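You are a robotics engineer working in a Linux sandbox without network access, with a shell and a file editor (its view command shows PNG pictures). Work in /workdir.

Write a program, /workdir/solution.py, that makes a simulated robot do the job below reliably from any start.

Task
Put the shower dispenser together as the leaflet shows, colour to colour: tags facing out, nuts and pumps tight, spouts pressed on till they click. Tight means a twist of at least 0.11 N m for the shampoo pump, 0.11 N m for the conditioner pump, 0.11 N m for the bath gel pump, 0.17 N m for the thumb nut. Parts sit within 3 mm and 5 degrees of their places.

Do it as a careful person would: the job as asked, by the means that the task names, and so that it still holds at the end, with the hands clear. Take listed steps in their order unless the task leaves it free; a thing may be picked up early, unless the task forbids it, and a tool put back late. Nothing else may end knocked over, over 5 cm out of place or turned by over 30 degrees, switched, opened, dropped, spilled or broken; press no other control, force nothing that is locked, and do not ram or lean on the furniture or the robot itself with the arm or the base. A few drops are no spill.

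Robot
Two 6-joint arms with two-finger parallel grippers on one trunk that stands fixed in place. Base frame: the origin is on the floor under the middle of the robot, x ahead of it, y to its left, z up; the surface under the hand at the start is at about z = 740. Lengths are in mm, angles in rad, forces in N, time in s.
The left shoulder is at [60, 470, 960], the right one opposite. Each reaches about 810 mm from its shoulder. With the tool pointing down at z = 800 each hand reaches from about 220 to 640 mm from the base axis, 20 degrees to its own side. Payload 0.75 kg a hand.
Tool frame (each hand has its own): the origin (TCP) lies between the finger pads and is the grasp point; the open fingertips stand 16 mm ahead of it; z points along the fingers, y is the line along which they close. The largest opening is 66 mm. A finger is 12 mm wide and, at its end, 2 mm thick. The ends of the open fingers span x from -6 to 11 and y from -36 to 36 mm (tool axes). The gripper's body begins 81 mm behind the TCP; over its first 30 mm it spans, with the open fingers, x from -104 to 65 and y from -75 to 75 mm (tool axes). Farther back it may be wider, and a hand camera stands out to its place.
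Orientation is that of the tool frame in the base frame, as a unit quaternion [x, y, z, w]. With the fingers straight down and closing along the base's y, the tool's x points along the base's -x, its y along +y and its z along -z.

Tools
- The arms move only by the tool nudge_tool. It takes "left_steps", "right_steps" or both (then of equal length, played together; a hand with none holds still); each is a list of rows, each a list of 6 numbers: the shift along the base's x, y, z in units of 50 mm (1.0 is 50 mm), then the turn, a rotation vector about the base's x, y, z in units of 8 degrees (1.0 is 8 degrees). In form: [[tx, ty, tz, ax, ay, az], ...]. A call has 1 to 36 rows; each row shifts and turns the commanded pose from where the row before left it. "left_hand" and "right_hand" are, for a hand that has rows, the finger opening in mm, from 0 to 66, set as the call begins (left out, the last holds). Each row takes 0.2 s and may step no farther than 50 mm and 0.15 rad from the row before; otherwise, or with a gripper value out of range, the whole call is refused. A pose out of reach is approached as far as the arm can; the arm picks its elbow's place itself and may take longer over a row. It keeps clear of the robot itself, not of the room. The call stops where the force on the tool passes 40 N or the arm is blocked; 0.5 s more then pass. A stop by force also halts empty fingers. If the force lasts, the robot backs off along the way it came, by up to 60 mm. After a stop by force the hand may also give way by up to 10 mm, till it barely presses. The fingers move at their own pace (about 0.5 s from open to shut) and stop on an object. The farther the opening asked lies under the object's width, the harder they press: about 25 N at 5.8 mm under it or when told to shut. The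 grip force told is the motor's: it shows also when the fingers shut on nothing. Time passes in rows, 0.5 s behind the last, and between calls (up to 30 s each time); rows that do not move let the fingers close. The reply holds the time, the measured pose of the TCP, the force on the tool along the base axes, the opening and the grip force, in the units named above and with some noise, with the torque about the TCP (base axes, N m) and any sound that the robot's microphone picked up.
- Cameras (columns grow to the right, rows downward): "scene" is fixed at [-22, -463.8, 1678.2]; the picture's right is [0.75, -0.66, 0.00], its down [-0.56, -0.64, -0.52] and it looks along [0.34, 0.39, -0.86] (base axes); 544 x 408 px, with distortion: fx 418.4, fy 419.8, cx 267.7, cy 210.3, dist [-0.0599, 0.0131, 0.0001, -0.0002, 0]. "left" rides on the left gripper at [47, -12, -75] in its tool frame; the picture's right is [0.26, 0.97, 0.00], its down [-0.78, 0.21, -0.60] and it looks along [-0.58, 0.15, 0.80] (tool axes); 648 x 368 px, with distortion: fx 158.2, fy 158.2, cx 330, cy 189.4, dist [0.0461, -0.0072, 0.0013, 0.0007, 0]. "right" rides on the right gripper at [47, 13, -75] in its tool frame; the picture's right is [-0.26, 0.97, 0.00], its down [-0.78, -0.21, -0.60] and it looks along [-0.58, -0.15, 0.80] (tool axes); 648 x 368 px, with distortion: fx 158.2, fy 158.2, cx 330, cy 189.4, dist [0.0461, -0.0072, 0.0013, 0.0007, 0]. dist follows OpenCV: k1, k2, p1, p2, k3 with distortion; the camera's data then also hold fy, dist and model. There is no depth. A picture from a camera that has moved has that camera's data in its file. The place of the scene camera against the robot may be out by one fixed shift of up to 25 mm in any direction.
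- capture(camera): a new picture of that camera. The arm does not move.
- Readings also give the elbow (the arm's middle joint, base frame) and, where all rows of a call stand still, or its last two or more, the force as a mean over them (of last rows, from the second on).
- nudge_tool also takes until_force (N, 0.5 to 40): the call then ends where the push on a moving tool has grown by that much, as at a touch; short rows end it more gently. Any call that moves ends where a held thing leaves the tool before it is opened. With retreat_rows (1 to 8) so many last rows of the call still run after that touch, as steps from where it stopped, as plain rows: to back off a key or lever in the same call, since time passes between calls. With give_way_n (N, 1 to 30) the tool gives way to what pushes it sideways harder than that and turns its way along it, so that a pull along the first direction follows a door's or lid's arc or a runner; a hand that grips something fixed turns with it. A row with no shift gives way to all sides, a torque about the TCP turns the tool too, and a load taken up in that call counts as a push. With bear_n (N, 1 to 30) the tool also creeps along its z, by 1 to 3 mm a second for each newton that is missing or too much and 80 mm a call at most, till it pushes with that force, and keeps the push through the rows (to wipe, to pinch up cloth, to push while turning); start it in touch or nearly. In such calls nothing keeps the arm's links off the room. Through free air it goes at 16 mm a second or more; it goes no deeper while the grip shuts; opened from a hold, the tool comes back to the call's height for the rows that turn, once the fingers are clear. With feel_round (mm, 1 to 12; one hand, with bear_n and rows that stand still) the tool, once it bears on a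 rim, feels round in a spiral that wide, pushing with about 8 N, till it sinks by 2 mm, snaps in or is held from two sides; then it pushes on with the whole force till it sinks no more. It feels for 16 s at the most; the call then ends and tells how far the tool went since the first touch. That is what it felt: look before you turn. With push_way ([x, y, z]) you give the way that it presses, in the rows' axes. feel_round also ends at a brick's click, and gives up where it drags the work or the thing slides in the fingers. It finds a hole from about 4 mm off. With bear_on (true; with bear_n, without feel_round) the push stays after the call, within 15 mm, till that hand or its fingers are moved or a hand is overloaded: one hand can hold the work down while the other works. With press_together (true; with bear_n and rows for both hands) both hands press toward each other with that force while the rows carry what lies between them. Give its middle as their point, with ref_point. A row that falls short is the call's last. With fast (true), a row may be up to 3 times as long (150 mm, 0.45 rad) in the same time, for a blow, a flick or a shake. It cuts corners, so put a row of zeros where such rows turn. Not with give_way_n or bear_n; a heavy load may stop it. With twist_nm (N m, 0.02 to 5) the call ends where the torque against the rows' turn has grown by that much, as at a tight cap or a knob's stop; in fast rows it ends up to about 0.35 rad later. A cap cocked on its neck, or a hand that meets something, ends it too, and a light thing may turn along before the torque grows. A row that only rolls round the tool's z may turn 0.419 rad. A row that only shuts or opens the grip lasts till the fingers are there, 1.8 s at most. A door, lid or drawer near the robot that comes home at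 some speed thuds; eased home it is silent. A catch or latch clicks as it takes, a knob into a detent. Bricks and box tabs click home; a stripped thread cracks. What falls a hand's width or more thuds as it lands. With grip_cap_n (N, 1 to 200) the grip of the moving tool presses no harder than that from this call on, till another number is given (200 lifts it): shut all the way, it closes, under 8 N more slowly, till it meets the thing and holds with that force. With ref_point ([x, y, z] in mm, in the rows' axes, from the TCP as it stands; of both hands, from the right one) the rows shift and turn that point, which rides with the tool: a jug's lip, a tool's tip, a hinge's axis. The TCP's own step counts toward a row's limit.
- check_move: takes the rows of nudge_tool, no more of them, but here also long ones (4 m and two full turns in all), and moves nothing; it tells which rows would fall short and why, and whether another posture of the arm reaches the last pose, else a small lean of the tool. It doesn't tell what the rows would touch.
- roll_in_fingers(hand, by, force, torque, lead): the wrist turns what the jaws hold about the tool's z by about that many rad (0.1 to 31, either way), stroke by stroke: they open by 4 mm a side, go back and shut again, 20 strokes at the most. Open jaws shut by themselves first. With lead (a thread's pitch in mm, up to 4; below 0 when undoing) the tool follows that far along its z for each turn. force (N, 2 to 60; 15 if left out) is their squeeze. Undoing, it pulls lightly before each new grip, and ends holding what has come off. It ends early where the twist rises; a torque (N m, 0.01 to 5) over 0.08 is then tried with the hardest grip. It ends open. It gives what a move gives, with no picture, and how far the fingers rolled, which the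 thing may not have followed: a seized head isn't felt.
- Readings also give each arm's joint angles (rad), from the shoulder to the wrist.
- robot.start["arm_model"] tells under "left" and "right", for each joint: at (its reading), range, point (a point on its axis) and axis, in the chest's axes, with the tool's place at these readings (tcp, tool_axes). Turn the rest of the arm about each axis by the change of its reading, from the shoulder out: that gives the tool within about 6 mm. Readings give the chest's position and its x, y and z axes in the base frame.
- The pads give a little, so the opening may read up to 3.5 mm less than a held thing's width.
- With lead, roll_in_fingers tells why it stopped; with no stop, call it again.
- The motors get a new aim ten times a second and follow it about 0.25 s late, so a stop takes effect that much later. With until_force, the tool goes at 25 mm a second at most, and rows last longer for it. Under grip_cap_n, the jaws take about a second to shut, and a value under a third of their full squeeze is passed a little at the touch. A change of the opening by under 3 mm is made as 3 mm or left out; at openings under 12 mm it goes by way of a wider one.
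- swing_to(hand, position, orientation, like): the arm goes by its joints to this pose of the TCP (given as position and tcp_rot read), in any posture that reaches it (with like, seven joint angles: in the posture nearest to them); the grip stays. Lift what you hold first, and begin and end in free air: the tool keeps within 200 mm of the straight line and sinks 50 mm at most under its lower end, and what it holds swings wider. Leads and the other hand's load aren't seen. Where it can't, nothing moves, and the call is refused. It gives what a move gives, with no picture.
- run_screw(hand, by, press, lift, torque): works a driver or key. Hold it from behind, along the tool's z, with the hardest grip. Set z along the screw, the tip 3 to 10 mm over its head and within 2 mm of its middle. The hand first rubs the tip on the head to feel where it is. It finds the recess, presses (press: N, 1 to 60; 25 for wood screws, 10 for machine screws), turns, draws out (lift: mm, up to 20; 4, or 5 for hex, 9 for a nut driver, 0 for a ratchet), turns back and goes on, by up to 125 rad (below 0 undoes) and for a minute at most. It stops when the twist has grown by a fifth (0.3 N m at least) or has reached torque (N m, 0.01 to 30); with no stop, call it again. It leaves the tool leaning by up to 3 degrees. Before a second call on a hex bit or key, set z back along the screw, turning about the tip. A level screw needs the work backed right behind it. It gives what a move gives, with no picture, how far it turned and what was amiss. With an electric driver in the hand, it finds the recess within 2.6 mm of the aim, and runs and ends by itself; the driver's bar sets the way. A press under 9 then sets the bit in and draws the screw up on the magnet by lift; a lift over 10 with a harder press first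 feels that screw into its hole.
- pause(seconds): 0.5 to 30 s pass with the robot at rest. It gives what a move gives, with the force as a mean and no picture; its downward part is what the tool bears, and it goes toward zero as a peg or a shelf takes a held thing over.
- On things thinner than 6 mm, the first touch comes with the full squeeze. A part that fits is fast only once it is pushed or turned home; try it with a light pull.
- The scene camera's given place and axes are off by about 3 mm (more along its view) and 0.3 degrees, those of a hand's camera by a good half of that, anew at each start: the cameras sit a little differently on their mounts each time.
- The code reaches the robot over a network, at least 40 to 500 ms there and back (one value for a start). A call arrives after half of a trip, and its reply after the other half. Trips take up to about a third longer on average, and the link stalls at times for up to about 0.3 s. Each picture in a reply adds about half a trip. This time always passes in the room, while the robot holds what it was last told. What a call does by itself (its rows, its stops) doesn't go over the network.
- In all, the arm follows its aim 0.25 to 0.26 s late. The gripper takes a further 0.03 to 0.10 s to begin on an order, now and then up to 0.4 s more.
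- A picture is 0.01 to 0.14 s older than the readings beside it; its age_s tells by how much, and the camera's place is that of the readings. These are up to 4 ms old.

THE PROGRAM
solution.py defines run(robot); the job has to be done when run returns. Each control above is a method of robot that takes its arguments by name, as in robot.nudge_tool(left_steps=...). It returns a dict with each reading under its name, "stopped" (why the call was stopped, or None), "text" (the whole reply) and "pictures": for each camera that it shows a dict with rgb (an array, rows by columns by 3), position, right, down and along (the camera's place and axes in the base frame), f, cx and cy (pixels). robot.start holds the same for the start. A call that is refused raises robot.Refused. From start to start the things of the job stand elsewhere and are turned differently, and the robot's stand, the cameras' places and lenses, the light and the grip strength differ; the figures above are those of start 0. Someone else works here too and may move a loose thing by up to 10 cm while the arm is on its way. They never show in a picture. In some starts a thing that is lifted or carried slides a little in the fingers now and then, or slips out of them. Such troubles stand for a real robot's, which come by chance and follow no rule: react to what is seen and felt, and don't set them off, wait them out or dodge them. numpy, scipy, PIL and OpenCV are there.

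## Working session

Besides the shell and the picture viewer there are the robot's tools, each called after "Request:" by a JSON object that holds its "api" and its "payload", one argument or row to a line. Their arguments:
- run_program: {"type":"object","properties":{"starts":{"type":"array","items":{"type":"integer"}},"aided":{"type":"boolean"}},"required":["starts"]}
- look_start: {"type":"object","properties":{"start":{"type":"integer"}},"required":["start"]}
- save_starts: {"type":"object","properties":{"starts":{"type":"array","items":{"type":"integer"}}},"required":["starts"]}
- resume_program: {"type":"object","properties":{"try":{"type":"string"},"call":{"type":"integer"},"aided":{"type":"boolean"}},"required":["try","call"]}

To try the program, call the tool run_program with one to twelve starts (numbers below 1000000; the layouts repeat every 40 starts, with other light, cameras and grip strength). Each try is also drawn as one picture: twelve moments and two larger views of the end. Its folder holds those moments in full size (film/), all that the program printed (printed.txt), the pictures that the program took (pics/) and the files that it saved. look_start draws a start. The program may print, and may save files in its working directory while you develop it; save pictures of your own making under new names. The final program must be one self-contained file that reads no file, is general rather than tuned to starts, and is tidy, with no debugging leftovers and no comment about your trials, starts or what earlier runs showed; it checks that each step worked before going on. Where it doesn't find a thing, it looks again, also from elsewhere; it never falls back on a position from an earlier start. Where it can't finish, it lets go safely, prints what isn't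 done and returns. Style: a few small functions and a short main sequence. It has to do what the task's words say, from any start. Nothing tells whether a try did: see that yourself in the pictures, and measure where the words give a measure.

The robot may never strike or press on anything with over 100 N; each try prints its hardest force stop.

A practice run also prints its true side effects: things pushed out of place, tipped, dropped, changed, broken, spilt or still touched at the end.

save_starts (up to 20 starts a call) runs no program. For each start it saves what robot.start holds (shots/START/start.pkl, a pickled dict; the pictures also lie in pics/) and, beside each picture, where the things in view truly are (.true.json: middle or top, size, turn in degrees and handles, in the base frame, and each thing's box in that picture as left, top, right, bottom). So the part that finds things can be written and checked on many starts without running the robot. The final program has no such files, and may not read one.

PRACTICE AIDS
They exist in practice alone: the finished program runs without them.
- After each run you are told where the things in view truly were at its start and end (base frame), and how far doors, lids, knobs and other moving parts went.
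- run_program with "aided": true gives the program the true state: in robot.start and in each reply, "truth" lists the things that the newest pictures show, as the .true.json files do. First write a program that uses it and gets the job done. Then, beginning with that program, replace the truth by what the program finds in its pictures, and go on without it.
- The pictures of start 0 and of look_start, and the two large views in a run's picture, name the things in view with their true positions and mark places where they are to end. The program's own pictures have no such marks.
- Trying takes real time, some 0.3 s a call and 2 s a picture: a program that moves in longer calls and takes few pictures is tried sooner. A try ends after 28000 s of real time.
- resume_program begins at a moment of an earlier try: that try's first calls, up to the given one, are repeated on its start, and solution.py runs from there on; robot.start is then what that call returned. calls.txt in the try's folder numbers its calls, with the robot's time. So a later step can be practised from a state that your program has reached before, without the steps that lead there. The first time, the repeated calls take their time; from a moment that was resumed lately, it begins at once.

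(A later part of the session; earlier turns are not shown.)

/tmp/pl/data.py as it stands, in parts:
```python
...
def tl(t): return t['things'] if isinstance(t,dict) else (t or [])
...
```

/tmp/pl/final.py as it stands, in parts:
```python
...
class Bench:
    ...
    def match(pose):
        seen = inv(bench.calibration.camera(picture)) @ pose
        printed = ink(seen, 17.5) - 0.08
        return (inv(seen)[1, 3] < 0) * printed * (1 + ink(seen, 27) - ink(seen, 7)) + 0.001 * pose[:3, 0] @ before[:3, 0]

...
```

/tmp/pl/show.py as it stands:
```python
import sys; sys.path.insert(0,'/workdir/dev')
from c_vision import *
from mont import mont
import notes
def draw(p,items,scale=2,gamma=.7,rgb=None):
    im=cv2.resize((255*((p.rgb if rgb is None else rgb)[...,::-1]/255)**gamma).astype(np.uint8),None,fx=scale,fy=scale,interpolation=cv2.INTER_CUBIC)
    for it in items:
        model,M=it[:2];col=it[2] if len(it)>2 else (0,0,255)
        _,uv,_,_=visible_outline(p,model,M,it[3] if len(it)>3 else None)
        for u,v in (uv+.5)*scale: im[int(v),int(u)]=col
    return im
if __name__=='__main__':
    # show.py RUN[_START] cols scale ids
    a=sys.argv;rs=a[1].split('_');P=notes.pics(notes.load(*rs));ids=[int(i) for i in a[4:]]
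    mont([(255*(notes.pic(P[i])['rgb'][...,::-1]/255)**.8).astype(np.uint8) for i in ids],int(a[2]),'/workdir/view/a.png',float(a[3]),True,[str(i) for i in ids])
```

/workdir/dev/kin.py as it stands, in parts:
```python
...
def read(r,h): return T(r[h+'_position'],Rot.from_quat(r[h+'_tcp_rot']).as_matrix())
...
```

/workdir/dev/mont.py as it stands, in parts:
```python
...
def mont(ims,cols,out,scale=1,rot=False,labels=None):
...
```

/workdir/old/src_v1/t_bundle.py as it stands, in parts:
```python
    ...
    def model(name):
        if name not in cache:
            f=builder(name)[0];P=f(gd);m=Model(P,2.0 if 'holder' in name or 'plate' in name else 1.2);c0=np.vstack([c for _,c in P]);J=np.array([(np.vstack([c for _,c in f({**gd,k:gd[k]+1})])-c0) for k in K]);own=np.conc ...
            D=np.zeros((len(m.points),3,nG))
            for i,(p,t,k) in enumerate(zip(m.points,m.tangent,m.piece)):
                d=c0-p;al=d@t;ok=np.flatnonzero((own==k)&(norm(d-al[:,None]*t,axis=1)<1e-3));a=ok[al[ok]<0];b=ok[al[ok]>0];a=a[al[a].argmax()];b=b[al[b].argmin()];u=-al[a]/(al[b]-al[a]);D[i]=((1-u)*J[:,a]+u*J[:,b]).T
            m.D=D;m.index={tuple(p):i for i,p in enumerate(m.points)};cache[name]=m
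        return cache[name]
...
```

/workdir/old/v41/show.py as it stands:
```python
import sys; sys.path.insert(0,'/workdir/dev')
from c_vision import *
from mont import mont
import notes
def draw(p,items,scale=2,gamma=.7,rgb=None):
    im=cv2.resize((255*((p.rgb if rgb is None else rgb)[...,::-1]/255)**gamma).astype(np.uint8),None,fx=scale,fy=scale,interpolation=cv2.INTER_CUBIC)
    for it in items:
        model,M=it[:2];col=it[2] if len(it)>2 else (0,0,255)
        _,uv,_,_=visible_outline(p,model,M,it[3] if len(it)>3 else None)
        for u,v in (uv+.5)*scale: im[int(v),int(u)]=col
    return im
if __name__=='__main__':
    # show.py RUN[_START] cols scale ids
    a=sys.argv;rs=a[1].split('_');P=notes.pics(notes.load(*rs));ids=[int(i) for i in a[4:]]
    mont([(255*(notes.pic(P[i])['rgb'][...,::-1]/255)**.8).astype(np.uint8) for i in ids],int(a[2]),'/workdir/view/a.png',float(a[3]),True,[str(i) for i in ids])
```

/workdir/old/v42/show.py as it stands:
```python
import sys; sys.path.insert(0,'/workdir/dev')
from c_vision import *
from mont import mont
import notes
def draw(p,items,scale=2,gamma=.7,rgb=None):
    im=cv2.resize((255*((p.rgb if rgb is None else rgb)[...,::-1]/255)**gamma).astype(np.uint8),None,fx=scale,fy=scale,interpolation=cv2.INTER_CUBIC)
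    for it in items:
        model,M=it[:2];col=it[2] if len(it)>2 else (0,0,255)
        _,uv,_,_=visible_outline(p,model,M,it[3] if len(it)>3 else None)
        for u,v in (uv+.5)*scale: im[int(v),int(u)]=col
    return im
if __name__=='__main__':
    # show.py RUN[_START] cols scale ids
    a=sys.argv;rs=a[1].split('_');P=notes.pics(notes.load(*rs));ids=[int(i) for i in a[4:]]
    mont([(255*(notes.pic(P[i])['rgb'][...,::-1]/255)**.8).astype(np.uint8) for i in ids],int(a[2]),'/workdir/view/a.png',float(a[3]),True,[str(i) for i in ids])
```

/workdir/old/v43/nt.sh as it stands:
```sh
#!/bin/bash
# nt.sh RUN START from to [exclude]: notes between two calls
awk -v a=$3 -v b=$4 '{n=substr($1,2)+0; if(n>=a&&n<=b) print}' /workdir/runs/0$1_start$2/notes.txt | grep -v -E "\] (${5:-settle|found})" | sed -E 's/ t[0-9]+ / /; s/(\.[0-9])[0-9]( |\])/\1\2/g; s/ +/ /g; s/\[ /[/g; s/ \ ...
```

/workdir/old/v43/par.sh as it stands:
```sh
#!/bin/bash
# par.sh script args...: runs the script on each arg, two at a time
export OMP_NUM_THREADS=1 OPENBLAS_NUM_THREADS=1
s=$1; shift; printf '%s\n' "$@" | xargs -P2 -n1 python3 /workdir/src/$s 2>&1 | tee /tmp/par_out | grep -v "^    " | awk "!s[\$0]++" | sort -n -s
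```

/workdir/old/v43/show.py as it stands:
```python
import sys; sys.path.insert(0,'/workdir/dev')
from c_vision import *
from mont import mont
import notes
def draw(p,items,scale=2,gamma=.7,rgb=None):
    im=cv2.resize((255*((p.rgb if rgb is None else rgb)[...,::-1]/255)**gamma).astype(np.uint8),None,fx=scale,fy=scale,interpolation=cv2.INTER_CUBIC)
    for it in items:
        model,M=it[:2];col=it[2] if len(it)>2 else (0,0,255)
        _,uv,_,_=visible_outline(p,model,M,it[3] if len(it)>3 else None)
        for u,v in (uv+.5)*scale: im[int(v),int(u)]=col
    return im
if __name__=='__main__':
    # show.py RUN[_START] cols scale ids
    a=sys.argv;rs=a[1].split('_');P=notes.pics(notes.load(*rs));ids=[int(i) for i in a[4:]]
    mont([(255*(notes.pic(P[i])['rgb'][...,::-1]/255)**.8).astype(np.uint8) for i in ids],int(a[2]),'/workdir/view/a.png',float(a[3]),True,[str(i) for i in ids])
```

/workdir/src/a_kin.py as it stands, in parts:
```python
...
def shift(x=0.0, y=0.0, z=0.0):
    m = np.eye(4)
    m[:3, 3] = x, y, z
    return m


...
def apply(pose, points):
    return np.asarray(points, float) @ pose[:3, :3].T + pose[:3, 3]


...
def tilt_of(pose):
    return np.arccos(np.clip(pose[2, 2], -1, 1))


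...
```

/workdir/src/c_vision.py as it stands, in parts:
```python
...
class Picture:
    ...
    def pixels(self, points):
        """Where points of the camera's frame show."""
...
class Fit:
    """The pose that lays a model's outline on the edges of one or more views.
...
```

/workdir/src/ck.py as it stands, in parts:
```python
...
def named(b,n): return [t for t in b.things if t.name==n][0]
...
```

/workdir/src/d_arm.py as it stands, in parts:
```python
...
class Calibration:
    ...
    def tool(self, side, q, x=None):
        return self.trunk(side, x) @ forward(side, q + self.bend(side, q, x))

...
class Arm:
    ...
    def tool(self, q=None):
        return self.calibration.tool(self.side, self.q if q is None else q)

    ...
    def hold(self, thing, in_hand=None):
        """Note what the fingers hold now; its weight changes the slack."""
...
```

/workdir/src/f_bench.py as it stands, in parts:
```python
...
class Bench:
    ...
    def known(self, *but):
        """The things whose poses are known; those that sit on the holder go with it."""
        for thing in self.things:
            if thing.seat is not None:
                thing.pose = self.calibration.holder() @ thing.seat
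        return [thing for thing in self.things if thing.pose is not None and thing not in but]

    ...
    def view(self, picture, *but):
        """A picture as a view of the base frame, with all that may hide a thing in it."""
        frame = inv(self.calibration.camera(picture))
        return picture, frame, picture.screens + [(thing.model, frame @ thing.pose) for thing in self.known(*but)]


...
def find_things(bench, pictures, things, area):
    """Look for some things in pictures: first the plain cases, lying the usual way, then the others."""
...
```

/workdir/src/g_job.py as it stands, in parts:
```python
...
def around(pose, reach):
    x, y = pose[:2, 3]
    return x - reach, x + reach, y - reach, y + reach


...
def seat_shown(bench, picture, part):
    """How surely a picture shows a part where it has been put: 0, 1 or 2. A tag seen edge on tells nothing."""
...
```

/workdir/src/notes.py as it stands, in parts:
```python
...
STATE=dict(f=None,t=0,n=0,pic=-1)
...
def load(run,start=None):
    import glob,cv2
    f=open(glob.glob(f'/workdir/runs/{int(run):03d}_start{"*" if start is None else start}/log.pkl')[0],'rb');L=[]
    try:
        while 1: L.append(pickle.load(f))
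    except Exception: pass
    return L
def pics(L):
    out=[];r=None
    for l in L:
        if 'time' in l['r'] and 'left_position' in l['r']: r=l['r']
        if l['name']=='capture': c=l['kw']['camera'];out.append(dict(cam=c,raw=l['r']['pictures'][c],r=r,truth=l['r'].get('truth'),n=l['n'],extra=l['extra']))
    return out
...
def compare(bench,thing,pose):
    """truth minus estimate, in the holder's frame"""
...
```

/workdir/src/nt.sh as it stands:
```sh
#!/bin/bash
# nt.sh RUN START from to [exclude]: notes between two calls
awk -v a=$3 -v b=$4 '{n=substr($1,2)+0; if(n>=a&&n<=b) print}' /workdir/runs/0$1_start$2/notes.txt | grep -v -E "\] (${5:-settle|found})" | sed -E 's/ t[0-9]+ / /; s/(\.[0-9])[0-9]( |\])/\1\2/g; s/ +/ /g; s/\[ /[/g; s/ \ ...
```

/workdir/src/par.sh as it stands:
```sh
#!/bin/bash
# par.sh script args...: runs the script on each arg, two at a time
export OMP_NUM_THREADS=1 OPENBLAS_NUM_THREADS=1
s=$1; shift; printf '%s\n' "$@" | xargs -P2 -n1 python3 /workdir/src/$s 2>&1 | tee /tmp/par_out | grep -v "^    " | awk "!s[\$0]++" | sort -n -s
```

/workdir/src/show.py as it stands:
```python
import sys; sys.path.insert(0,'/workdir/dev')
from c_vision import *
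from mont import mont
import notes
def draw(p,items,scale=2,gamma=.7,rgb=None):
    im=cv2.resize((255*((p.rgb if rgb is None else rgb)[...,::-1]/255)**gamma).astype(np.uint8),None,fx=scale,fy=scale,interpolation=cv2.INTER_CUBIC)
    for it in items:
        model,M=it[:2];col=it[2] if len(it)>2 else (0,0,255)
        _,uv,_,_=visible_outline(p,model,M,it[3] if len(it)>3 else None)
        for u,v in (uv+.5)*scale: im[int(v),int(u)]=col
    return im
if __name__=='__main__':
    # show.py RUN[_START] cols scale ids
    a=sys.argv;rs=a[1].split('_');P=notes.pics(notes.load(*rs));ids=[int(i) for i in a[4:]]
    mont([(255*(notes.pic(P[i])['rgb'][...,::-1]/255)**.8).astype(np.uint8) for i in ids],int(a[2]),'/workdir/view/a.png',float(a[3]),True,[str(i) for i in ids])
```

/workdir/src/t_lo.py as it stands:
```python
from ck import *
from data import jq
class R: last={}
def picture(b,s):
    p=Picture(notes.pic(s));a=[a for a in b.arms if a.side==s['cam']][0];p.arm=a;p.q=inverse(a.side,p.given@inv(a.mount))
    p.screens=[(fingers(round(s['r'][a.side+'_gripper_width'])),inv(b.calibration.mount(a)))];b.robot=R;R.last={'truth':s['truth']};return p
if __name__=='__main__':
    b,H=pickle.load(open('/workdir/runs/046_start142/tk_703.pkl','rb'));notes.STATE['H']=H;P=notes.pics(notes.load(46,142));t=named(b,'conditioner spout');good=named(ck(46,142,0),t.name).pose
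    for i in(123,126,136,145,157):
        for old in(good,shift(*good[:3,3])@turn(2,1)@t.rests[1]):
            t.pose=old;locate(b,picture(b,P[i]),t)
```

```bash
cd /workdir/src && export OMP_NUM_THREADS=1; cat > ov.py <<'E'
# ov.py RUN START CK name ids: a thing's outline at its checkpoint pose, drawn into pictures
from t_lo import *
from show import draw,mont
run,s,n,name=sys.argv[1:5];b,H=pickle.load(open(glob.glob(f'/workdir/runs/0{run}_start{s}/?k_{n}.pkl')[0],'rb'));notes.STATE['H']=H;P=notes.pics(notes.load(run,s));t=named(b,name);t.done=False;out=[]
for i in map(int,sys.argv[5:]):
    p=picture(b,P[i]);b.known();seat_shown(b,p,t);v=b.view(p,t);f=Fit([v],t.model,t.pose,[1.5,1.5,1,.02,.02,.04]);u,w=(p.pixels(apply(v[1]@t.pose,t.model.centre))*6).astype(int)
    out.append(np.pad(draw(p,[(t.model,v[1]@f.pose,(255,0,0),v[2])],6),((300,300),(300,300),(0,0)))[w+100:w+500,u+50:u+550])
mont(out,3,'/workdir/view/a.png',1,True,sys.argv[5:])
E
python3 ov.py 53 125 167 "conditioner tag" 51 52 | grep seat
```

```text
seat conditioner tag 0.44 24 [-0.35  0.41  0.01 -0.1  -0.04 -0.48] TRUE [0.6 0.3 0. ] yaw -1 tilt 0
seat conditioner tag 0.51 24 [-0.24  0.34  0.06 -0.07 -0.05 -0.52] TRUE [0.6 0.3 0. ] yaw -1 tilt 0
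```

View /workdir/view/a.png

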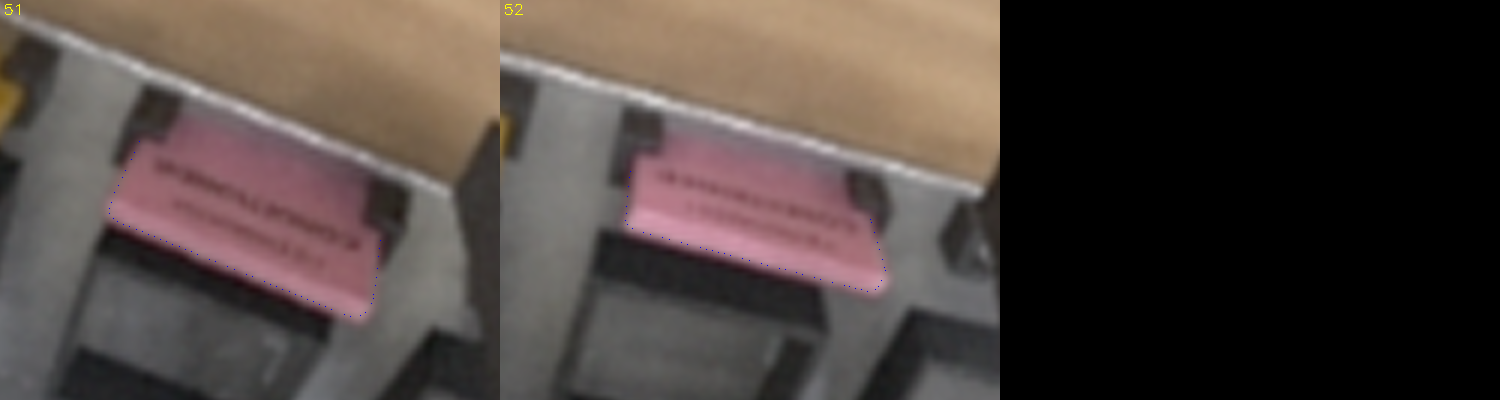

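```bash
cd /workdir/src && grep  "seat .* tag" ../runs/053_*/notes.txt | sed -E 's/.*start([0-9]+).notes.txt:/\1 /; s/ t[0-9]+//; s/\[[^]]*\] TRUE/TRUE/; s/ +/ /g' | cut -c1-100
```

```text
125 [82 p32] seat bath gel tag 0.43 22 TRUE [0.6 0.9 0. ] yaw 0 tilt 0
125 [84 p33] seat bath gel tag 0.57 28 TRUE [0.6 0.9 0. ] yaw 0 tilt 0
125 [165 p51] seat conditioner tag 0.44 24 TRUE [0.6 0.3 0. ] yaw -1 tilt 0
125 [167 p52] seat conditioner tag 0.52 25 TRUE [0.6 0.3 0. ] yaw -1 tilt 0
126 [211 p70] seat bath gel tag 0.55 43 TRUE [-0.5 -0.7 0. ] yaw -180 tilt 6
126 [241 p77] seat conditioner tag 0.40 21 TRUE [-0.8 -0.3 0. ] yaw 0 tilt 0
126 [243 p78] seat conditioner tag 0.72 43 TRUE [-0.8 -0.3 0. ] yaw 0 tilt 0
127 [132 p39] seat bath gel tag 0.52 25 TRUE [ 0.5 -1. 0. ] yaw 0 tilt 0
127 [134 p40] seat bath gel tag 0.55 27 TRUE [ 0.5 -1. 0. ] yaw 0 tilt 0
127 [270 p78] seat shampoo tag 0.96 91 TRUE [-0.2 0.7 0. ] yaw -1 tilt 0
128 [187 p66] seat bath gel tag 0.88 42 TRUE [0.7 1.1 0. ] yaw 0 tilt 0
128 [266 p81] seat conditioner tag 0.53 40 TRUE [0.2 0. 0. ] yaw 1 tilt 4
128 [268 p82] seat conditioner tag 0.41 24 TRUE [0.2 0. 0. ] yaw 1 tilt 4
128 [381 p102] seat shampoo tag 0.47 26 TRUE [0.8 0.8 0. ] yaw 0 tilt 0
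128 [383 p103] seat shampoo tag 0.67 49 TRUE [0.8 0.8 0. ] yaw 0 tilt 0
129 [268 p73] seat shampoo tag 0.16 8 TRUE [-0.5 -0.5 0. ] yaw -180 tilt 180
129 [270 p74] seat shampoo tag 1.00 78 TRUE [-0.5 -0.5 0. ] yaw -180 tilt 180
129 [301 p81] seat conditioner tag 0.37 17 TRUE [-1.2 -0.2 0. ] yaw 0 tilt 0
129 [303 p82] seat conditioner tag 0.96 48 TRUE [-1.2 -0.2 0. ] yaw 0 tilt 0
129 [337 p89] seat bath gel tag 0.69 33 TRUE [-0.5 -0.5 0. ] yaw 0 tilt 0
130 [161 p54] seat bath gel tag 1.00 114 TRUE [ 0.6 -0.7 0. ] yaw 0 tilt 0
130 [186 p61] seat conditioner tag 0.44 24 TRUE [0.6 0.2 0. ] yaw -1 tilt 0
130 [188 p62] seat conditioner tag 0.50 24 TRUE [0.6 0.2 0. ] yaw -1 tilt 0
130 [238 p76] seat shampoo tag 0.44 23 TRUE [-0.5 0.2 0. ] yaw -1 tilt 0
130 [240 p77] seat shampoo tag 0.50 25 TRUE [-0.5 0.2 0. ] yaw -1 tilt 0
```

```bash
cd /workdir/src && X='settle|learn|edges|remoteness|holder unseen|in hand|sink|raked'; ./nt.sh 53 126 110 225 "$X" | cut -c1-125;  ./nt.sh 53 126 259 340 "$X" | cut -c1-125
```

```text
[110 p31] CHAOS bath gel tag 14 15 [318.4 -86.8 829.5]
[110 p31] TROUBLE chaos: left the tool
[117 p33] found bath gel tag [0.5 0.7] [315.1 -75.1 750.2 84.8 36.0 36.6]
[119 p34] locate bath gel tag 0.3 17 [0.4 -8.4 -0.3 -0.0 0.3 40.3] TRUE [7.4 -2.9 11.2] yaw -31 tilt 46
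[119 p34] found bath gel tag [0.4 0.5] [328.4 -89.4 747.9 0.5 -0.0 -117.6]
[119 p34] ink -1 0.00
[121 p35] locate bath gel tag 0.8 44 [-4.3 1.1 0.2 -0.4 -0.2 -5.0] TRUE [0. 2.9 -4.1] yaw -1 tilt 46
[121 p35] ink 1 0.00
[121 p35] chose bath gel tag right 1.5 5 [312.9 -93.6 748.] 0.0 0
[123 p36] locate bath gel tag 0.4 30 [-4.4 7.0 -0.1 0.6 -0.4 178.] TRUE [4. 9.7 -4.] yaw -179 tilt 46
[123 p36] found bath gel tag [0.7 0.5] [341.7 -102.3 749.8 -85.2 -33.8 33.3]
[125 p37] locate bath gel tag 0.3 25 [-3.5 -4.1 0.4 0.0 0.0 -16.8] TRUE [0.6 -4.5 10.7] yaw -150 tilt 46
[129 p39] found bath gel tag [0.1 0.7] [316.3 -77.1 749.9 84.2 37.6 37.6]
[131 p40] locate bath gel tag 0.2 22 [3.6 3.9 0.1 0.0 -0.0 -9.2] TRUE [4.8 -2.2 10.9] yaw 17 tilt 46
[131 p40] found bath gel tag [0.1 0.4] [327.9 -90.2 748.0 0.4 0.0 -117.6]
[131 p40] ink -1 0.00
[133 p41] locate bath gel tag 0.8 42 [-2.9 1.7 0.1 -0.4 -0.1 -6.8] TRUE [0.2 1.9 -4.2] yaw 1 tilt 46
[133 p41] ink 1 -0.00
[133 p41] chose bath gel tag right 1.5 5 [312.9 -93.6 748.] 0.0 0
[135 p42] locate bath gel tag 0.4 28 [-5.8 7.3 -0.1 -0.0 -0.0 -179.7] TRUE [3.8 10.3 -4.1] yaw -180 tilt 46
[135 p42] found bath gel tag [0.2 0.5] [318.6 -79.8 750.1 -43.0 99.4 -99.3]
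[137 p43] locate bath gel tag 0.3 27 [19.7 -25.0 0.1 0.1 -0.0 161.0] TRUE [1.6 -3.7 10.7] yaw -152 tilt 46
[141 p45] found bath gel tag [0.1 0.5] [314.4 -75.3 750.5 84.5 36.4 36.8]
[143 p46] locate bath gel tag 0.3 33 [23.4 -18.8 -0.4 -0.2 -0.2 -171.7] TRUE [3.2 4.7 10.8] yaw -179 tilt 46
[143 p46] TROUBLE the bath gel tag does not stay where it is seen
[149 p48] found bath gel tag [0.5 0.5] [348.9 -73.8 750.3 79.6 -49.9 -49.9]
[151 p49] locate bath gel tag 0.3 20 [-25.1 0.1 -0.4 0.0 0.1 95.7] TRUE [4.2 -4.9 11.2] yaw 25 tilt 46
[151 p49] found bath gel tag [0.1 0.5] [327.7 -89.4 748.1 0.5 0.4 -117.7]
[151 p49] ink -1 0.00
[153 p50] locate bath gel tag 0.8 46 [-3.2 0.9 0.0 -0.5 -0.0 -7.4] TRUE [-0. 2.2 -4.2] yaw 1 tilt 46
[153 p50] ink 1 0.00
[153 p50] chose bath gel tag right 1.9 5 [312.9 -93.6 748.] 24.0 0
[155 p51] locate bath gel tag 0.7 40 [-12.7 4.8 1.8 46.6 77.2 6.2] TRUE [-1.4 -1.3 11.] yaw -7 tilt 46
[157 p52] locate bath gel tag 0.5 35 [-13.2 11.9 0.2 0.2 0.2 170.5] TRUE [0.8 -17.2 10.7] yaw 3 tilt 46
[157 p52] ink -1 0.27
[157 p52] blocked bath gel tag by holder
[157 p52] chose bath gel tag right 30.1 34 [458.1 -536.8 748.5] 24.0 0
[159 p53] locate bath gel tag 0.5 33 [-16.7 8.1 0.4 0.3 -0.0 -3.6] TRUE [0.9 1.7 10.2] yaw -174 tilt 46
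[161 p54] locate bath gel tag 0.3 24 [10.9 14.4 -0.5 0.1 -0.0 43.0] TRUE [6.5 -3.1 10.7] yaw 143 tilt 46
[167 p57] found bath gel tag [0.1 0.5] [320.3 -75.8 749.9 86.2 30.9 31.2]
[169 p58] locate bath gel tag 0.3 26 [2.3 -0.1 0.3 -0.0 0.0 -11.8] TRUE [0.8 -4.4 10.7] yaw 28 tilt 46
[173 p60] found bath gel tag [0.1 0.6] [315.4 -75.8 750.7 84.7 35.2 35.6]
[175 p61] locate bath gel tag 0.2 21 [1.7 -12.7 -0.5 0.0 -0.1 48.0] TRUE [5.5 -5.8 10.7] yaw -37 tilt 46
[175 p61] TROUBLE the bath gel tag does not stay where it is seen
[181 p63] found bath gel tag [0.2 0.6] [314.9 -75.5 750.7 -42.3 99.9 -99.9]
[183 p64] locate bath gel tag 0.3 25 [2.8 2.4 -0.3 -0.0 -0.1 -3.1] TRUE [5. -0.6 10.6] yaw 13 tilt 46
[183 p64] found bath gel tag [0.1 0.5] [329.0 -88.9 747.8 -0.2 -0.1 60.7]
[183 p64] ink -1 0.00
[185 p65] locate bath gel tag 0.4 30 [-0.4 0.1 -0.0 -0.0 -0.0 1.5] TRUE [1.7 -1.5 -3.8] yaw 174 tilt 46
[185 p65] ink 1 0.00
[185 p65] chose bath gel tag right 3.7 50 [312.9 -93.6 748.] 0.0 0
[187 p66] locate bath gel tag 0.7 52 [-5.3 1.5 -0.2 0.7 0.2 174.2] TRUE [0.6 3.6 -3.5] yaw -0 tilt 46
[191 p66] grasp 50 48.8 32.4 [0.5 -0.4 0.3 -0.0 -0.1 0.1]
[195 p68] hover TRUE [-0. 5. -2.9] yaw -180 tilt 8
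[208 p69] passed 1.0 TRUE [0.3 5.7 -1.9] yaw 180 tilt 10
[210 p69] placed TRUE [-0.5 -0.7 0.] yaw -180 tilt 6
[211 p70] seat bath gel tag 0.5 43 [-0.6 -1.5 0.0 0.4 -0.1 -0.7] TRUE [-0.5 -0.7 0.] yaw -180 tilt 6
[211 p70] ===== conditioner tag real 329
[214 p71] locate conditioner tag 1.0 66 [0.0 -1.3 0.0 0.1 -0.0 0.6] TRUE [-0.4 -2.3 -1.1] yaw -0 tilt 0
[214 p71] ink -1 0.31
[214 p71] chose conditioner tag left 1.8 5 [349.5 -27.2 748.] 8.0 0
[216 p72] locate conditioner tag 0.9 56 [-1.0 -0.0 -0.0 -0.0 -0.5 -0.7] TRUE [-1. -1.3 -1.1] yaw 0 tilt 0
[220 p72] grasp 5 3.5 33.9 [-0.6 -0.5 1.0 -0.0 0.0 -0.0]
[224 p74] hover TRUE [0.6 0.8 -0.6] yaw 0 tilt 0
[259 p81] CHAOS shampoo tag 1 10 [441.5 262.2 830.7]
[259 p81] TROUBLE chaos: left the tool
[265 p83] found shampoo tag [0.4 1.] [480.8 257.5 742.3 76.6 -55.4 -55.7]
[267 p84] locate shampoo tag 1.0 86 [1.0 -0.4 -1.3 -0.4 1.0 -0.6] TRUE [1.7 -5. 0.5] yaw 179 tilt 90
[267 p84] ink -1 0.41
[267 p84] blocked shampoo tag by shampoo refill
[267 p84] chose shampoo refill left 4.3 46 [365. 455. 746.5] 0.0 0
[269 p85] locate shampoo refill 1.0 140 [-0.5 0.3 -0.5 -0.0 -0.1 2.4] TRUE [-0.2 -4. 0.6] yaw 1 tilt 0
[273 p85] grasp 46 45.5 33.4 [0.5 -0.5 0.3 0.1 -0.0 0.1]
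[278 p86] set down [2.3 -1.2 0.0 0.0 -0.4 0.1]
[280 p86] chose shampoo tag left 22.5 50 [505. 158.2 748.5] 2.0 0
[282 p87] locate shampoo tag 0.9 122 [-0.8 -0.4 -0.0 0.1 -0.2 -0.8] TRUE [1.1 -5. 0.5] yaw 0 tilt 90
[287 p87] grasp 50 48.8 32.5 [-0.2 0.1 -0.5 -0.1 -0.1 0.1]
[292 p88] set down [0.7 0.1 -0.1 -0.4 0.0 0.1]
[296 p89] locate shampoo tag 1.0 101 [2.1 0.7 -0.2 0.2 2.0 0.2] TRUE [1.8 -4.6 0.2] yaw -0 tilt 90
[296 p89] ink -1 0.32
[296 p89] chose shampoo tag left 13.6 50 [384.1 38.3 748.] 56.0 0
[298 p90] locate shampoo tag 1.0 127 [-1.5 0.2 -0.2 -0.3 -0.6 -0.6] TRUE [1.3 -3.4 0.6] yaw 0 tilt 90
[303 p90] grasp 50 0.0 25.7 [1.8 -0.0 -1.5 -0.0 0.1 0.0]
[303 p90] TROUBLE the fingers did not shut as they should
[307 p91] locate shampoo tag 1.0 108 [-11.5 -2.1 0.2 0.4 1.0 1.3] TRUE [1.1 -4.7 0.2] yaw 0 tilt 90
[307 p91] ink -1 0.32
[307 p91] chose shampoo tag left 13.7 50 [384.1 38.3 748.] 56.0 0
[309 p92] locate shampoo tag 1.0 125 [-1.0 0.2 -0.4 -0.3 -0.7 -0.2] TRUE [0.8 -3.8 0.8] yaw 0 tilt 90
[315 p92] grasp 50 0.0 25.7 [1.5 -0.2 -0.0 0.2 0.0 0.3]
[315 p92] TROUBLE the fingers did not shut as they should
[319 p93] locate shampoo tag 1.0 104 [-5.1 -4.5 0.1 0.0 0.9 4.9] TRUE [1.9 -4.6 0.6] yaw 0 tilt 90
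[319 p93] ink -1 0.32
[319 p93] chose shampoo tag left 15.2 50 [384.1 38.3 748.] 56.0 0
[321 p94] locate shampoo tag 1.0 129 [-1.2 0.3 -0.0 -0.1 -0.6 -0.1] TRUE [1.7 -3.3 0.8] yaw 1 tilt 90
[328 p94] grasp 50 0.0 25.3 [0.3 0.3 -1.4 0.0 0.2 -0.0]
[328 p94] TROUBLE the fingers did not shut as they should
[332 p95] locate shampoo tag 1.0 112 [-20.1 -7.3 0.3 0.0 0.7 5.6] TRUE [1.2 -4.8 0.4] yaw 1 tilt 90
[332 p95] ink -1 0.35
[332 p95] chose shampoo tag left 26.1 50 [505. 158.2 748.5] 2.0 0
[334 p96] locate shampoo tag 1.0 136 [-0.4 1.7 -0.5 0.1 -0.7 0.6] TRUE [2.4 -3.4 0.9] yaw 0 tilt 90
[337 p96] grasp 50 0.0 25.9 [0.1 0.2 -1.0 0.0 0.1 0.4]
[337 p96] TROUBLE the fingers did not shut as they should
```

```bash
cd /workdir/src && X='settle|learn|edges|remoteness|holder unseen|raked'; ./nt.sh 53 127 284 352 "$X" | cut -c1-125 | grep -v "^\[34[0-9].*sink"; echo;  ./nt.sh 53 130 251 375 "$X" | cut -c1-125 | awk '!/sink/ || !s++; !/sink/{s=0}'
```

```text
[284 p80] CHAOS bath gel refill 6 23 [509.7 330.2 1012.1]
[284 p80] TROUBLE chaos: left the tool
[290 p82] found bath gel refill [0.6 0.8] [483.6 390.6 763.3 -80.4 61.0 80.8]
[290 p82] chose bath gel refill left 3.8 46 [343.2 -128.1 748.] 40.0 0
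[292 p83] locate bath gel refill 0.3 63 [-8. 9.7 -0.0 0.0 0.0 0.0] TRUE [11.2 14.7 5.3] yaw 73 tilt 90
[296 p85] found bath gel refill [0.1 0.8] [483.8 389.6 762.6 -80.5 61.2 80.3]
[296 p85] chose bath gel refill left 3.9 46 [343.2 -128.1 748.] 40.0 0
[298 p86] locate bath gel refill 0.2 50 [-0.1 3.8 -0.1 -0.0 0.0 0.4] TRUE [6.1 5.5 6.6] yaw -133 tilt 90
[302 p88] found bath gel refill [0.5 0.7] [453.9 491.6 762.9 56.9 76.4 -56.7]
[302 p88] chose bath gel refill left 10.9 46 [343.2 -128.1 748.] 64.0 0
[304 p89] locate bath gel refill 0.3 88 [-0.1 3.4 -0.4 0.0 -0. -0.8] TRUE [-22.6 -8.7 6.7] yaw 123 tilt 90
[308 p91] found bath gel refill [0.5 0.4] [455.3 481.8 763.9 56.5 76.4 -56.6]
[308 p91] chose bath gel refill left 10.6 46 [343.2 -128.1 748.] 64.0 0
[310 p92] locate bath gel refill 0.2 76 [-1. 1.4 1.2 -0.0 0.0 -0.] TRUE [-33.4 -13. 3.7] yaw -47 tilt 90
[315 p92] grasp 46 0.0 25.9 [1. -0.9 -1.2 0.2 0.1 0.1]
[315 p92] TROUBLE the fingers did not shut as they should
[317 p92] chose bath gel refill left 10.6 46 [470. 350. 746.5] 88.0 0
[319 p93] locate bath gel refill 0.5 112 [-17.2 -1.9 -3.0 0.3 0.2 26.1] TRUE [-27. -34.8 1.3] yaw 71 tilt 90
[319 p93] chose bath gel refill left 13.9 46 [505. 103.8 769.3] 22.0 0
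[321 p94] locate bath gel refill 0.7 145 [-1.8 1.7 -0.1 0.0 0.0 0.0] TRUE [-25.7 -32.7 1.5] yaw 74 tilt 90
[324 p94] grasp 46 45.4 33.5 [-0.7 0.6 -1.7 -0.2 0.0 -0.0]
[326 p95] in hand bath gel refill [8.0 0.2 -1.7 0.0 0.4 -0.1]
[329 p95] set down [-1.3 0.5 0.1 0.0 0. -0.0]
[331 p95] chose bath gel refill right 4.1 46 [343.2 -128.1 748.] 32.0 0
[334 p96] locate bath gel refill 0.8 151 [-0.3 3.2 0.1 -0.1 0.0 -0.0] TRUE [-30. -6.8 -0.2] yaw -56 tilt 90
[339 p96] grasp 46 45.8 33.1 [0.3 0.7 0.6 0.1 -0.0 -0.0]
[341 p97] in hand bath gel refill [-0.0 0.0 -0.3 0.0 0.3 0.1]
[343 p98] in hand bath gel refill [-0.2 0.1 0.1 -0.0 -21.3 0.1]
[343 p98] hover TRUE [-10.8 -1.5 -30.6] yaw -89 tilt 158
[350 p98] sink [-2.7 -6.5 49.6 5.5 -1.2 0.3]
[350 p98] TROUBLE the bath gel refill does not go in
[351 p98] chose bath gel refill right 2.3 47.3 [343.2 -128.1 748.] 53.0 0

[251 p79] CHAOS bath gel refill 15 16 [389.9 -58.4 937.0]
[251 p79] TROUBLE chaos: left the tool
[258 p81] found bath gel refill [0.4 0.4] [413.4 -34.2 746.2 -0.3 -0.0 76.2]
[258 p81] chose bath gel refill right 1.6 46 [389.0 -61.2 748.] 8.0 0
[260 p82] locate bath gel refill 0.3 29 [1.4 0.1 0.0 0.0 0.0 0.1] TRUE [4.8 -6.4 10.7] yaw 106 tilt 33
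[262 p82] STOPPED stopped in row 5 (right hand): the force on the tool passed its limit at 40 N (the readings are from after 
[262 p82] TROUBLE the right arm was stopped: stopped in row 5 (right hand): the force on the tool passed its limit at 40 N (t
[264 p82] chose bath gel refill right 1.6 46 [389.0 -61.2 748.] 8.0 0
[266 p83] locate bath gel refill 0.3 40 [-4.4 -9.9 1.7 -0.0 -0.0 28.4] TRUE [-38.5 -27.7 -26.] yaw 94 tilt 90
[270 p85] found bath gel refill [0.3 0.5] [405.4 -64.5 771.2 -82.8 59.2 82.9]
[272 p86] locate bath gel refill 0.3 42 [4.7 -1.0 0.2 0.0 0.0 -0.3] TRUE [6. -7.8 19.4] yaw 89 tilt 90
[276 p88] found bath gel refill [0.2 0.6] [363.6 64.3 770.4 55.1 77.2 -55.1]
[278 p89] locate bath gel refill 0.2 35 [20.2 -23.4 1.7 0.0 0.0 -6.0] TRUE [-20.6 -17.5 18.8] yaw 46 tilt 90
[283 p91] found bath gel refill [0.3 0.6] [378.1 27.2 770.8 55.5 76.9 -55.6]
[285 p92] locate bath gel refill 0.3 69 [-1.6 13.4 -0.3 0.1 0.0 -1.4] TRUE [-19.4 -14.9 20.6] yaw 102 tilt 90
[291 p95] propped bath gel refill 0.6 112 [367.7 28.1 796.4 86.9 -61.5 82.0]
[291 p95] chose bath gel refill left 15.5 46 [505. 141.1 769.3] 14.0 0
[293 p96] locate bath gel refill 0.6 149 [2.2 -0.4 -2.1 0.0 0.1 -1.3] TRUE [-31.3 -10.2 1.5] yaw -80 tilt 90
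[297 p96] grasp 46 48.9 31.4 [1.3 -1.2 0.5 0.3 0.2 0.4]
[299 p97] in hand bath gel refill [2.3 0.1 0.0 0.0 -2.1 -0.3]
[302 p97] set down [1.4 0.5 -0.5 0.1 -0.2 -0.2]
[304 p97] chose bath gel refill left 3.6 46 [389.0 -61.2 748.] 64.0 0
[306 p98] locate bath gel refill 0.6 176 [-1.2 0.1 -0.5 -0.1 0.0 -0.7] TRUE [33. -0.3 1.4] yaw -167 tilt 90
[310 p98] grasp 46 45.9 31.4 [1.3 -0.3 0.0 -0.0 0.0 -0.1]
[312 p99] in hand bath gel refill [0.6 0.0 -0.1 -0.0 -0.3 -0.3]
[314 p100] in hand bath gel refill [-0.4 -0.0 -0.2 -0.1 0.5 -0.7]
[314 p100] hover TRUE [0.6 -0.2 -32.1] yaw 89 tilt 179
[321 p100] sink [0.2 0.6 32.5 -0.6 -0.0 0.2]
[331 p100] TROUBLE the bath gel refill does not go in
[332 p100] chose bath gel refill left 2.4 47.4 [388.9 -61.0 748.] 63.7 0
[334 p101] in hand bath gel refill [0.5 -0.0 -0.1 0.1 -2.9 0.4]
[334 p101] hover TRUE [-0.8 -2. -32.3] yaw 90 tilt 175
[341 p101] sink [1.3 0.6 32.9 -1.0 0.1 0.4]
[351 p101] TROUBLE the bath gel refill does not go in
[352 p101] chose bath gel refill left 5.5 47.4 [435. 315. 746.5] 66.7 0
[355 p101] set down [10.7 1.6 20.5 1.1 -2.4 -0.3]
[357 p101] chose bath gel refill left 2.2 46 [388.9 -61.1 748.] 24.0 0
[359 p102] locate bath gel refill 0.7 122 [-28.3 -4.7 0.8 97.3 52.3 110.6] TRUE [6.7 -30.9 1.2] yaw 81 tilt 90
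[359 p102] chose bath gel refill left 4.2 46 [388.9 -61.1 748.] 64.0 0
[361 p103] locate bath gel refill 0.6 173 [0.6 -0.5 1.4 0.0 -0.2 0.1] TRUE [6.3 -31.4 -0.4] yaw -1 tilt 90
[368 p103] grasp 46 45.9 30.8 [0.3 -0.3 1.3 0.0 0.0 -0.1]
[370 p104] in hand bath gel refill [0. -0. 0. 0. 0. 0.]
[372 p105] in hand bath gel refill [0.8 -0.0 -0.0 -0. 2.4 0.2]
[372 p105] hover TRUE [-0.2 0.6 -32.9] yaw 1 tilt 178
```

```bash
cd /workdir/src && export OMP_NUM_THREADS=1; cat > t_dr.py <<'E'
# t_dr.py RUN_START: finds dropped coloured parts in the three pictures that followed
from t_lo import *
from data import tl
import re,time,f_bench
def cases(run,s):
    d=f'/workdir/runs/0{run}_start{s}/';P=None
    for line in open(d+'notes.txt'):
        m=re.match(r'\[(\d+) t\d+ p(\d+)\] TROUBLE .*(left the tool|does not sit)',line)
        if not m or not glob.glob(d+f'tk_{m[1]}.pkl'): continue
        b,H=pickle.load(open(d+f'tk_{m[1]}.pkl','rb'));notes.STATE['H']=H;t=None
        for a in b.arms:
            if a.held is not None: t=a.held;t.last_seen=a.tool()@a.in_hand;a.hold(None)
        t=t or next((x for x in b.things if x.pose is None and x.name in line),None)
        if t is None or t.model.material[0] not in BAY: continue
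        P=P or notes.pics(notes.load(run,s));i=int(m[2])+1
        yield b,t,m[1],P[i:i+3],i
if __name__=='__main__':
  for a in sys.argv[1:]:
    run,s=a.split('_');notes.STATE['f']=open(f'/tmp/dr{s}.txt','w')
    for b,t,n,S,i in cases(run,s):
        pics=[picture(b,x) for x in S];R.last={'truth':[x for p in S for x in tl(p['truth'])]};t0=time.time();t.not_at=t.not_at or [shift(x=9000)]
        find_things(b,pics,[t],around(t.last_seen,170))
        print(s,n,'p',i,t.name,'none' if t.pose is None else f'{compare(b,t,t.pose)} est {tilt_of(t.pose)/DEG:.0f}',open(f'/tmp/dr{s}.txt').read().split('\n')[-2:][0][12:].replace(t.name,'')[:22],round(time.time()-t0),flush=True)
E
./par.sh t_dr.py 53_125 53_126 53_127 53_128 53_129 53_130 50_154 50_182 50_122 45_106 45_107 45_41
```

```text
41 157 p 46 shampoo refill TRUE [ 0.  -4.8 -1.9] yaw -111 tilt 90 est 90 ound  [0.72 0.91] [ 33 1
106 180 p 52 conditioner refill TRUE [-3.4  6.   6.3] yaw 57 tilt 71 est 71 ropped  0.89 68 [492.9 18
107 704 p 112 shampoo pump TRUE [ -3.7 -10.    2.4] yaw 58 tilt 51 est 50 ropped  0.77 151 [403. 15
122 430 p 84 shampoo pump none ropped  0.57 32 [ 542. 14
125 97 p 37 conditioner tag TRUE [1.  0.2 0.4] yaw -180 tilt 90 est 90 ound  [0.96 0.94] [376 1
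125 182 p 56 shampoo tag TRUE [2.1 1.3 2.5] yaw -180 tilt 80 est 90 ound  [0.9 1. ] [410.0 1
125 206 p 62 conditioner refill TRUE [2.  1.  4.1] yaw -115 tilt 90 est 90 ound  [0.54 0.48] [ 47 1
125 277 p 75 bath gel spout none ound conditioner refil 1
125 293 p 77 bath gel refill TRUE [-9.5 -6.5 -0.4] yaw -46 tilt 90 est 90 ound  [0.72 0.73] [577 1
125 633 p 161 conditioner pump TRUE [ 1.  -5.1 -0.2] yaw -70 tilt 83 est 83 ound  [0.7  0.88] [ 33 0
125 718 p 192 bath gel pump none ound conditioner pump  1
125 1619 p 468 shampoo spout TRUE [1.1 2.6 1.6] yaw 17 tilt 86 est 90 ound  [0.64 0.82] [ 32 1
126 66 p 27 conditioner pump TRUE [ 88.3 123.4  -1.7] yaw -42 tilt 77 est 79 ound  [0.84 0.98] [284 0
126 110 p 32 bath gel tag TRUE [ 5.4 -6.1 11.1] yaw -39 tilt 46 est 90 ound  [0.34 0.48] [351 1
126 259 p 82 shampoo tag TRUE [ 2.1 -5.3  0.7] yaw 180 tilt 90 est 92 ound  [0.92 1.  ] [449 1
126 856 p 188 bath gel pump TRUE [ 1.6 -2.3 -1.4] yaw 91 tilt 83 est 83 ound  [0.68 0.84] [ 37 0
126 1014 p 211 shampoo spout TRUE [1.8 0.2 1.4] yaw 12 tilt 86 est 90 ound  [0.7  0.93] [567 1
126 1150 p 238 bath gel spout TRUE [-1.4  1.2  0.2] yaw 0 tilt 0 est 0 ound  [0.92 0.64] [ 53 0
127 100 p 33 shampoo pump none  1
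127 149 p 44 conditioner tag TRUE [ 0.4 -2.1  0.9] yaw 180 tilt 90 est 91 ound  [0.92 0.95] [348 1
127 240 p 71 shampoo tag TRUE [ 0.5 -1.9  1.7] yaw -1 tilt 0 est 0 ound  [0.57 0.9 ] [ 34 0
127 284 p 81 bath gel refill TRUE [3.9 4.9 5.7] yaw 42 tilt 90 est 90 ound  [0.62 0.6 ] [483 1
128 83 p 30 bath gel tag TRUE [-0.2  0.3  1.8] yaw 2 tilt 0 est 6 ropped  0.93 112 [366. 12
128 201 p 70 conditioner tag TRUE [-1.4  1.  -1.8] yaw 180 tilt 90 est 89 ound  [0.94 0.74] [356 1
128 282 p 86 shampoo tag TRUE [-1.  -3.3 -2.7] yaw 0 tilt 0 est 2 ound  [0.56 0.84] [401 0
128 344 p 94 shampoo tag TRUE [-4.5 -4.2 -2. ] yaw 0 tilt 0 est 0 ound  [0.49 0.94] [539 0
128 1541 p 430 shampoo spout TRUE [1.  0.9 1.2] yaw 2 tilt 0 est 0 ound  [0.88 0.75] [ 21 0
128 1620 p 444 bath gel spout TRUE [-0.5  0.3 -0.6] yaw -1 tilt 0 est 0 ound  [0.92 0.75] [ 37 0
129 97 p 33 shampoo tag TRUE [ 0.2 -2.9  3.4] yaw 1 tilt 78 est 90 ound  [0.83 1.  ] [403 1
129 684 p 140 bath gel pump TRUE [ -29.2 -101.9  -54.5] yaw -10 tilt 83 est 52 ropped  0.63 80 [585.3 11
130 67 p 28 bath gel tag TRUE [ 0.6  0.8 -0.2] yaw 178 tilt 90 est 90 ound  [0.87 0.9 ] [451 1
130 205 p 68 shampoo tag TRUE [ 1.2  3.  -2.8] yaw -1 tilt 0 est 0 ound  [0.64 0.98] [399 0
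130 251 p 80 bath gel refill TRUE [ 2.2 -0.7  1.5] yaw -178 tilt 33 est 33 ropped  0.77 290 [382. 25
154 112 p 38 shampoo tag TRUE [ 2.3 -6.5 11. ] yaw -159 tilt 47 est 90 ound  [0.16 0.5 ] [499 1
182 163 p 56 shampoo tag TRUE [ -53.8   29.1 -103.6] yaw -88 tilt 85 est 87 ropped  0.56 74 [232.6 12
```

```bash
cd /workdir; ls; ls src; cat src/cfg.json; wc -l src/[a-h]_*.py; ls runs | tail -20
```

```text
dev
old
pics
runs
shots
solution.py
src
start0
view
__pycache__
a_kin.py
b_models.py
build.py
c_vision.py
cfg.json
ch.py
ck.py
crop.py
d_arm.py
data.py
dev_wrapper.py
dry.py
e.py
e_plan.py
ed.py
exp.py
f_bench.py
fake.py
final.py
g_job.py
gr.py
gr2.py
hook1.py
hook2.py
hook3.py
hook4.py
hook5.py
ins.py
mid.py
mkfound.py
notes.py
nt.sh
ov.py
par.sh
pp.py
py.py
raw.py
replay.py
show.py
slips.py
sm.py
stock.py
sy.py
t.py
t_cm.py
t_dr.py
t_edge.py
t_gr.py
t_gr2.py
t_gr3.py
t_gr4.py
t_ink.py
t_ink2.py
t_k.py
t_k2.py
t_lag.py
t_lm.py
t_lo.py
t_nut.py
t_nw.py
t_plan.py
t_pr.py
t_pu.py
t_rk.py
t_scan.py
t_shape.py
t_sp.py
t_sp2.py
t_sp3.py
t_tag.py
t_top.py
tk.py
top.py
tp.sh
tpr.sh
tr.py
why.py
{"hook":"hook5","p":{"Tag":0.5,"Refill":0.3,"Plate":0.4,"Nut":0.4,"Pump":0.4,"Spout":0.5}}
   141 src/a_kin.py
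   292 src/b_models.py
   395 src/c_vision.py
   268 src/d_arm.py
   389 src/e_plan.py
   239 src/f_bench.py
   616 src/g_job.py
  2340 total
050_start119
050_start120
050_start121
050_start122
050_start123
050_start124
050_start150
050_start151
050_start154
050_start158
050_start182
050_start189
051_start182
052_start182
053_start125
053_start126
053_start127
053_start128
053_start129
053_start130
```

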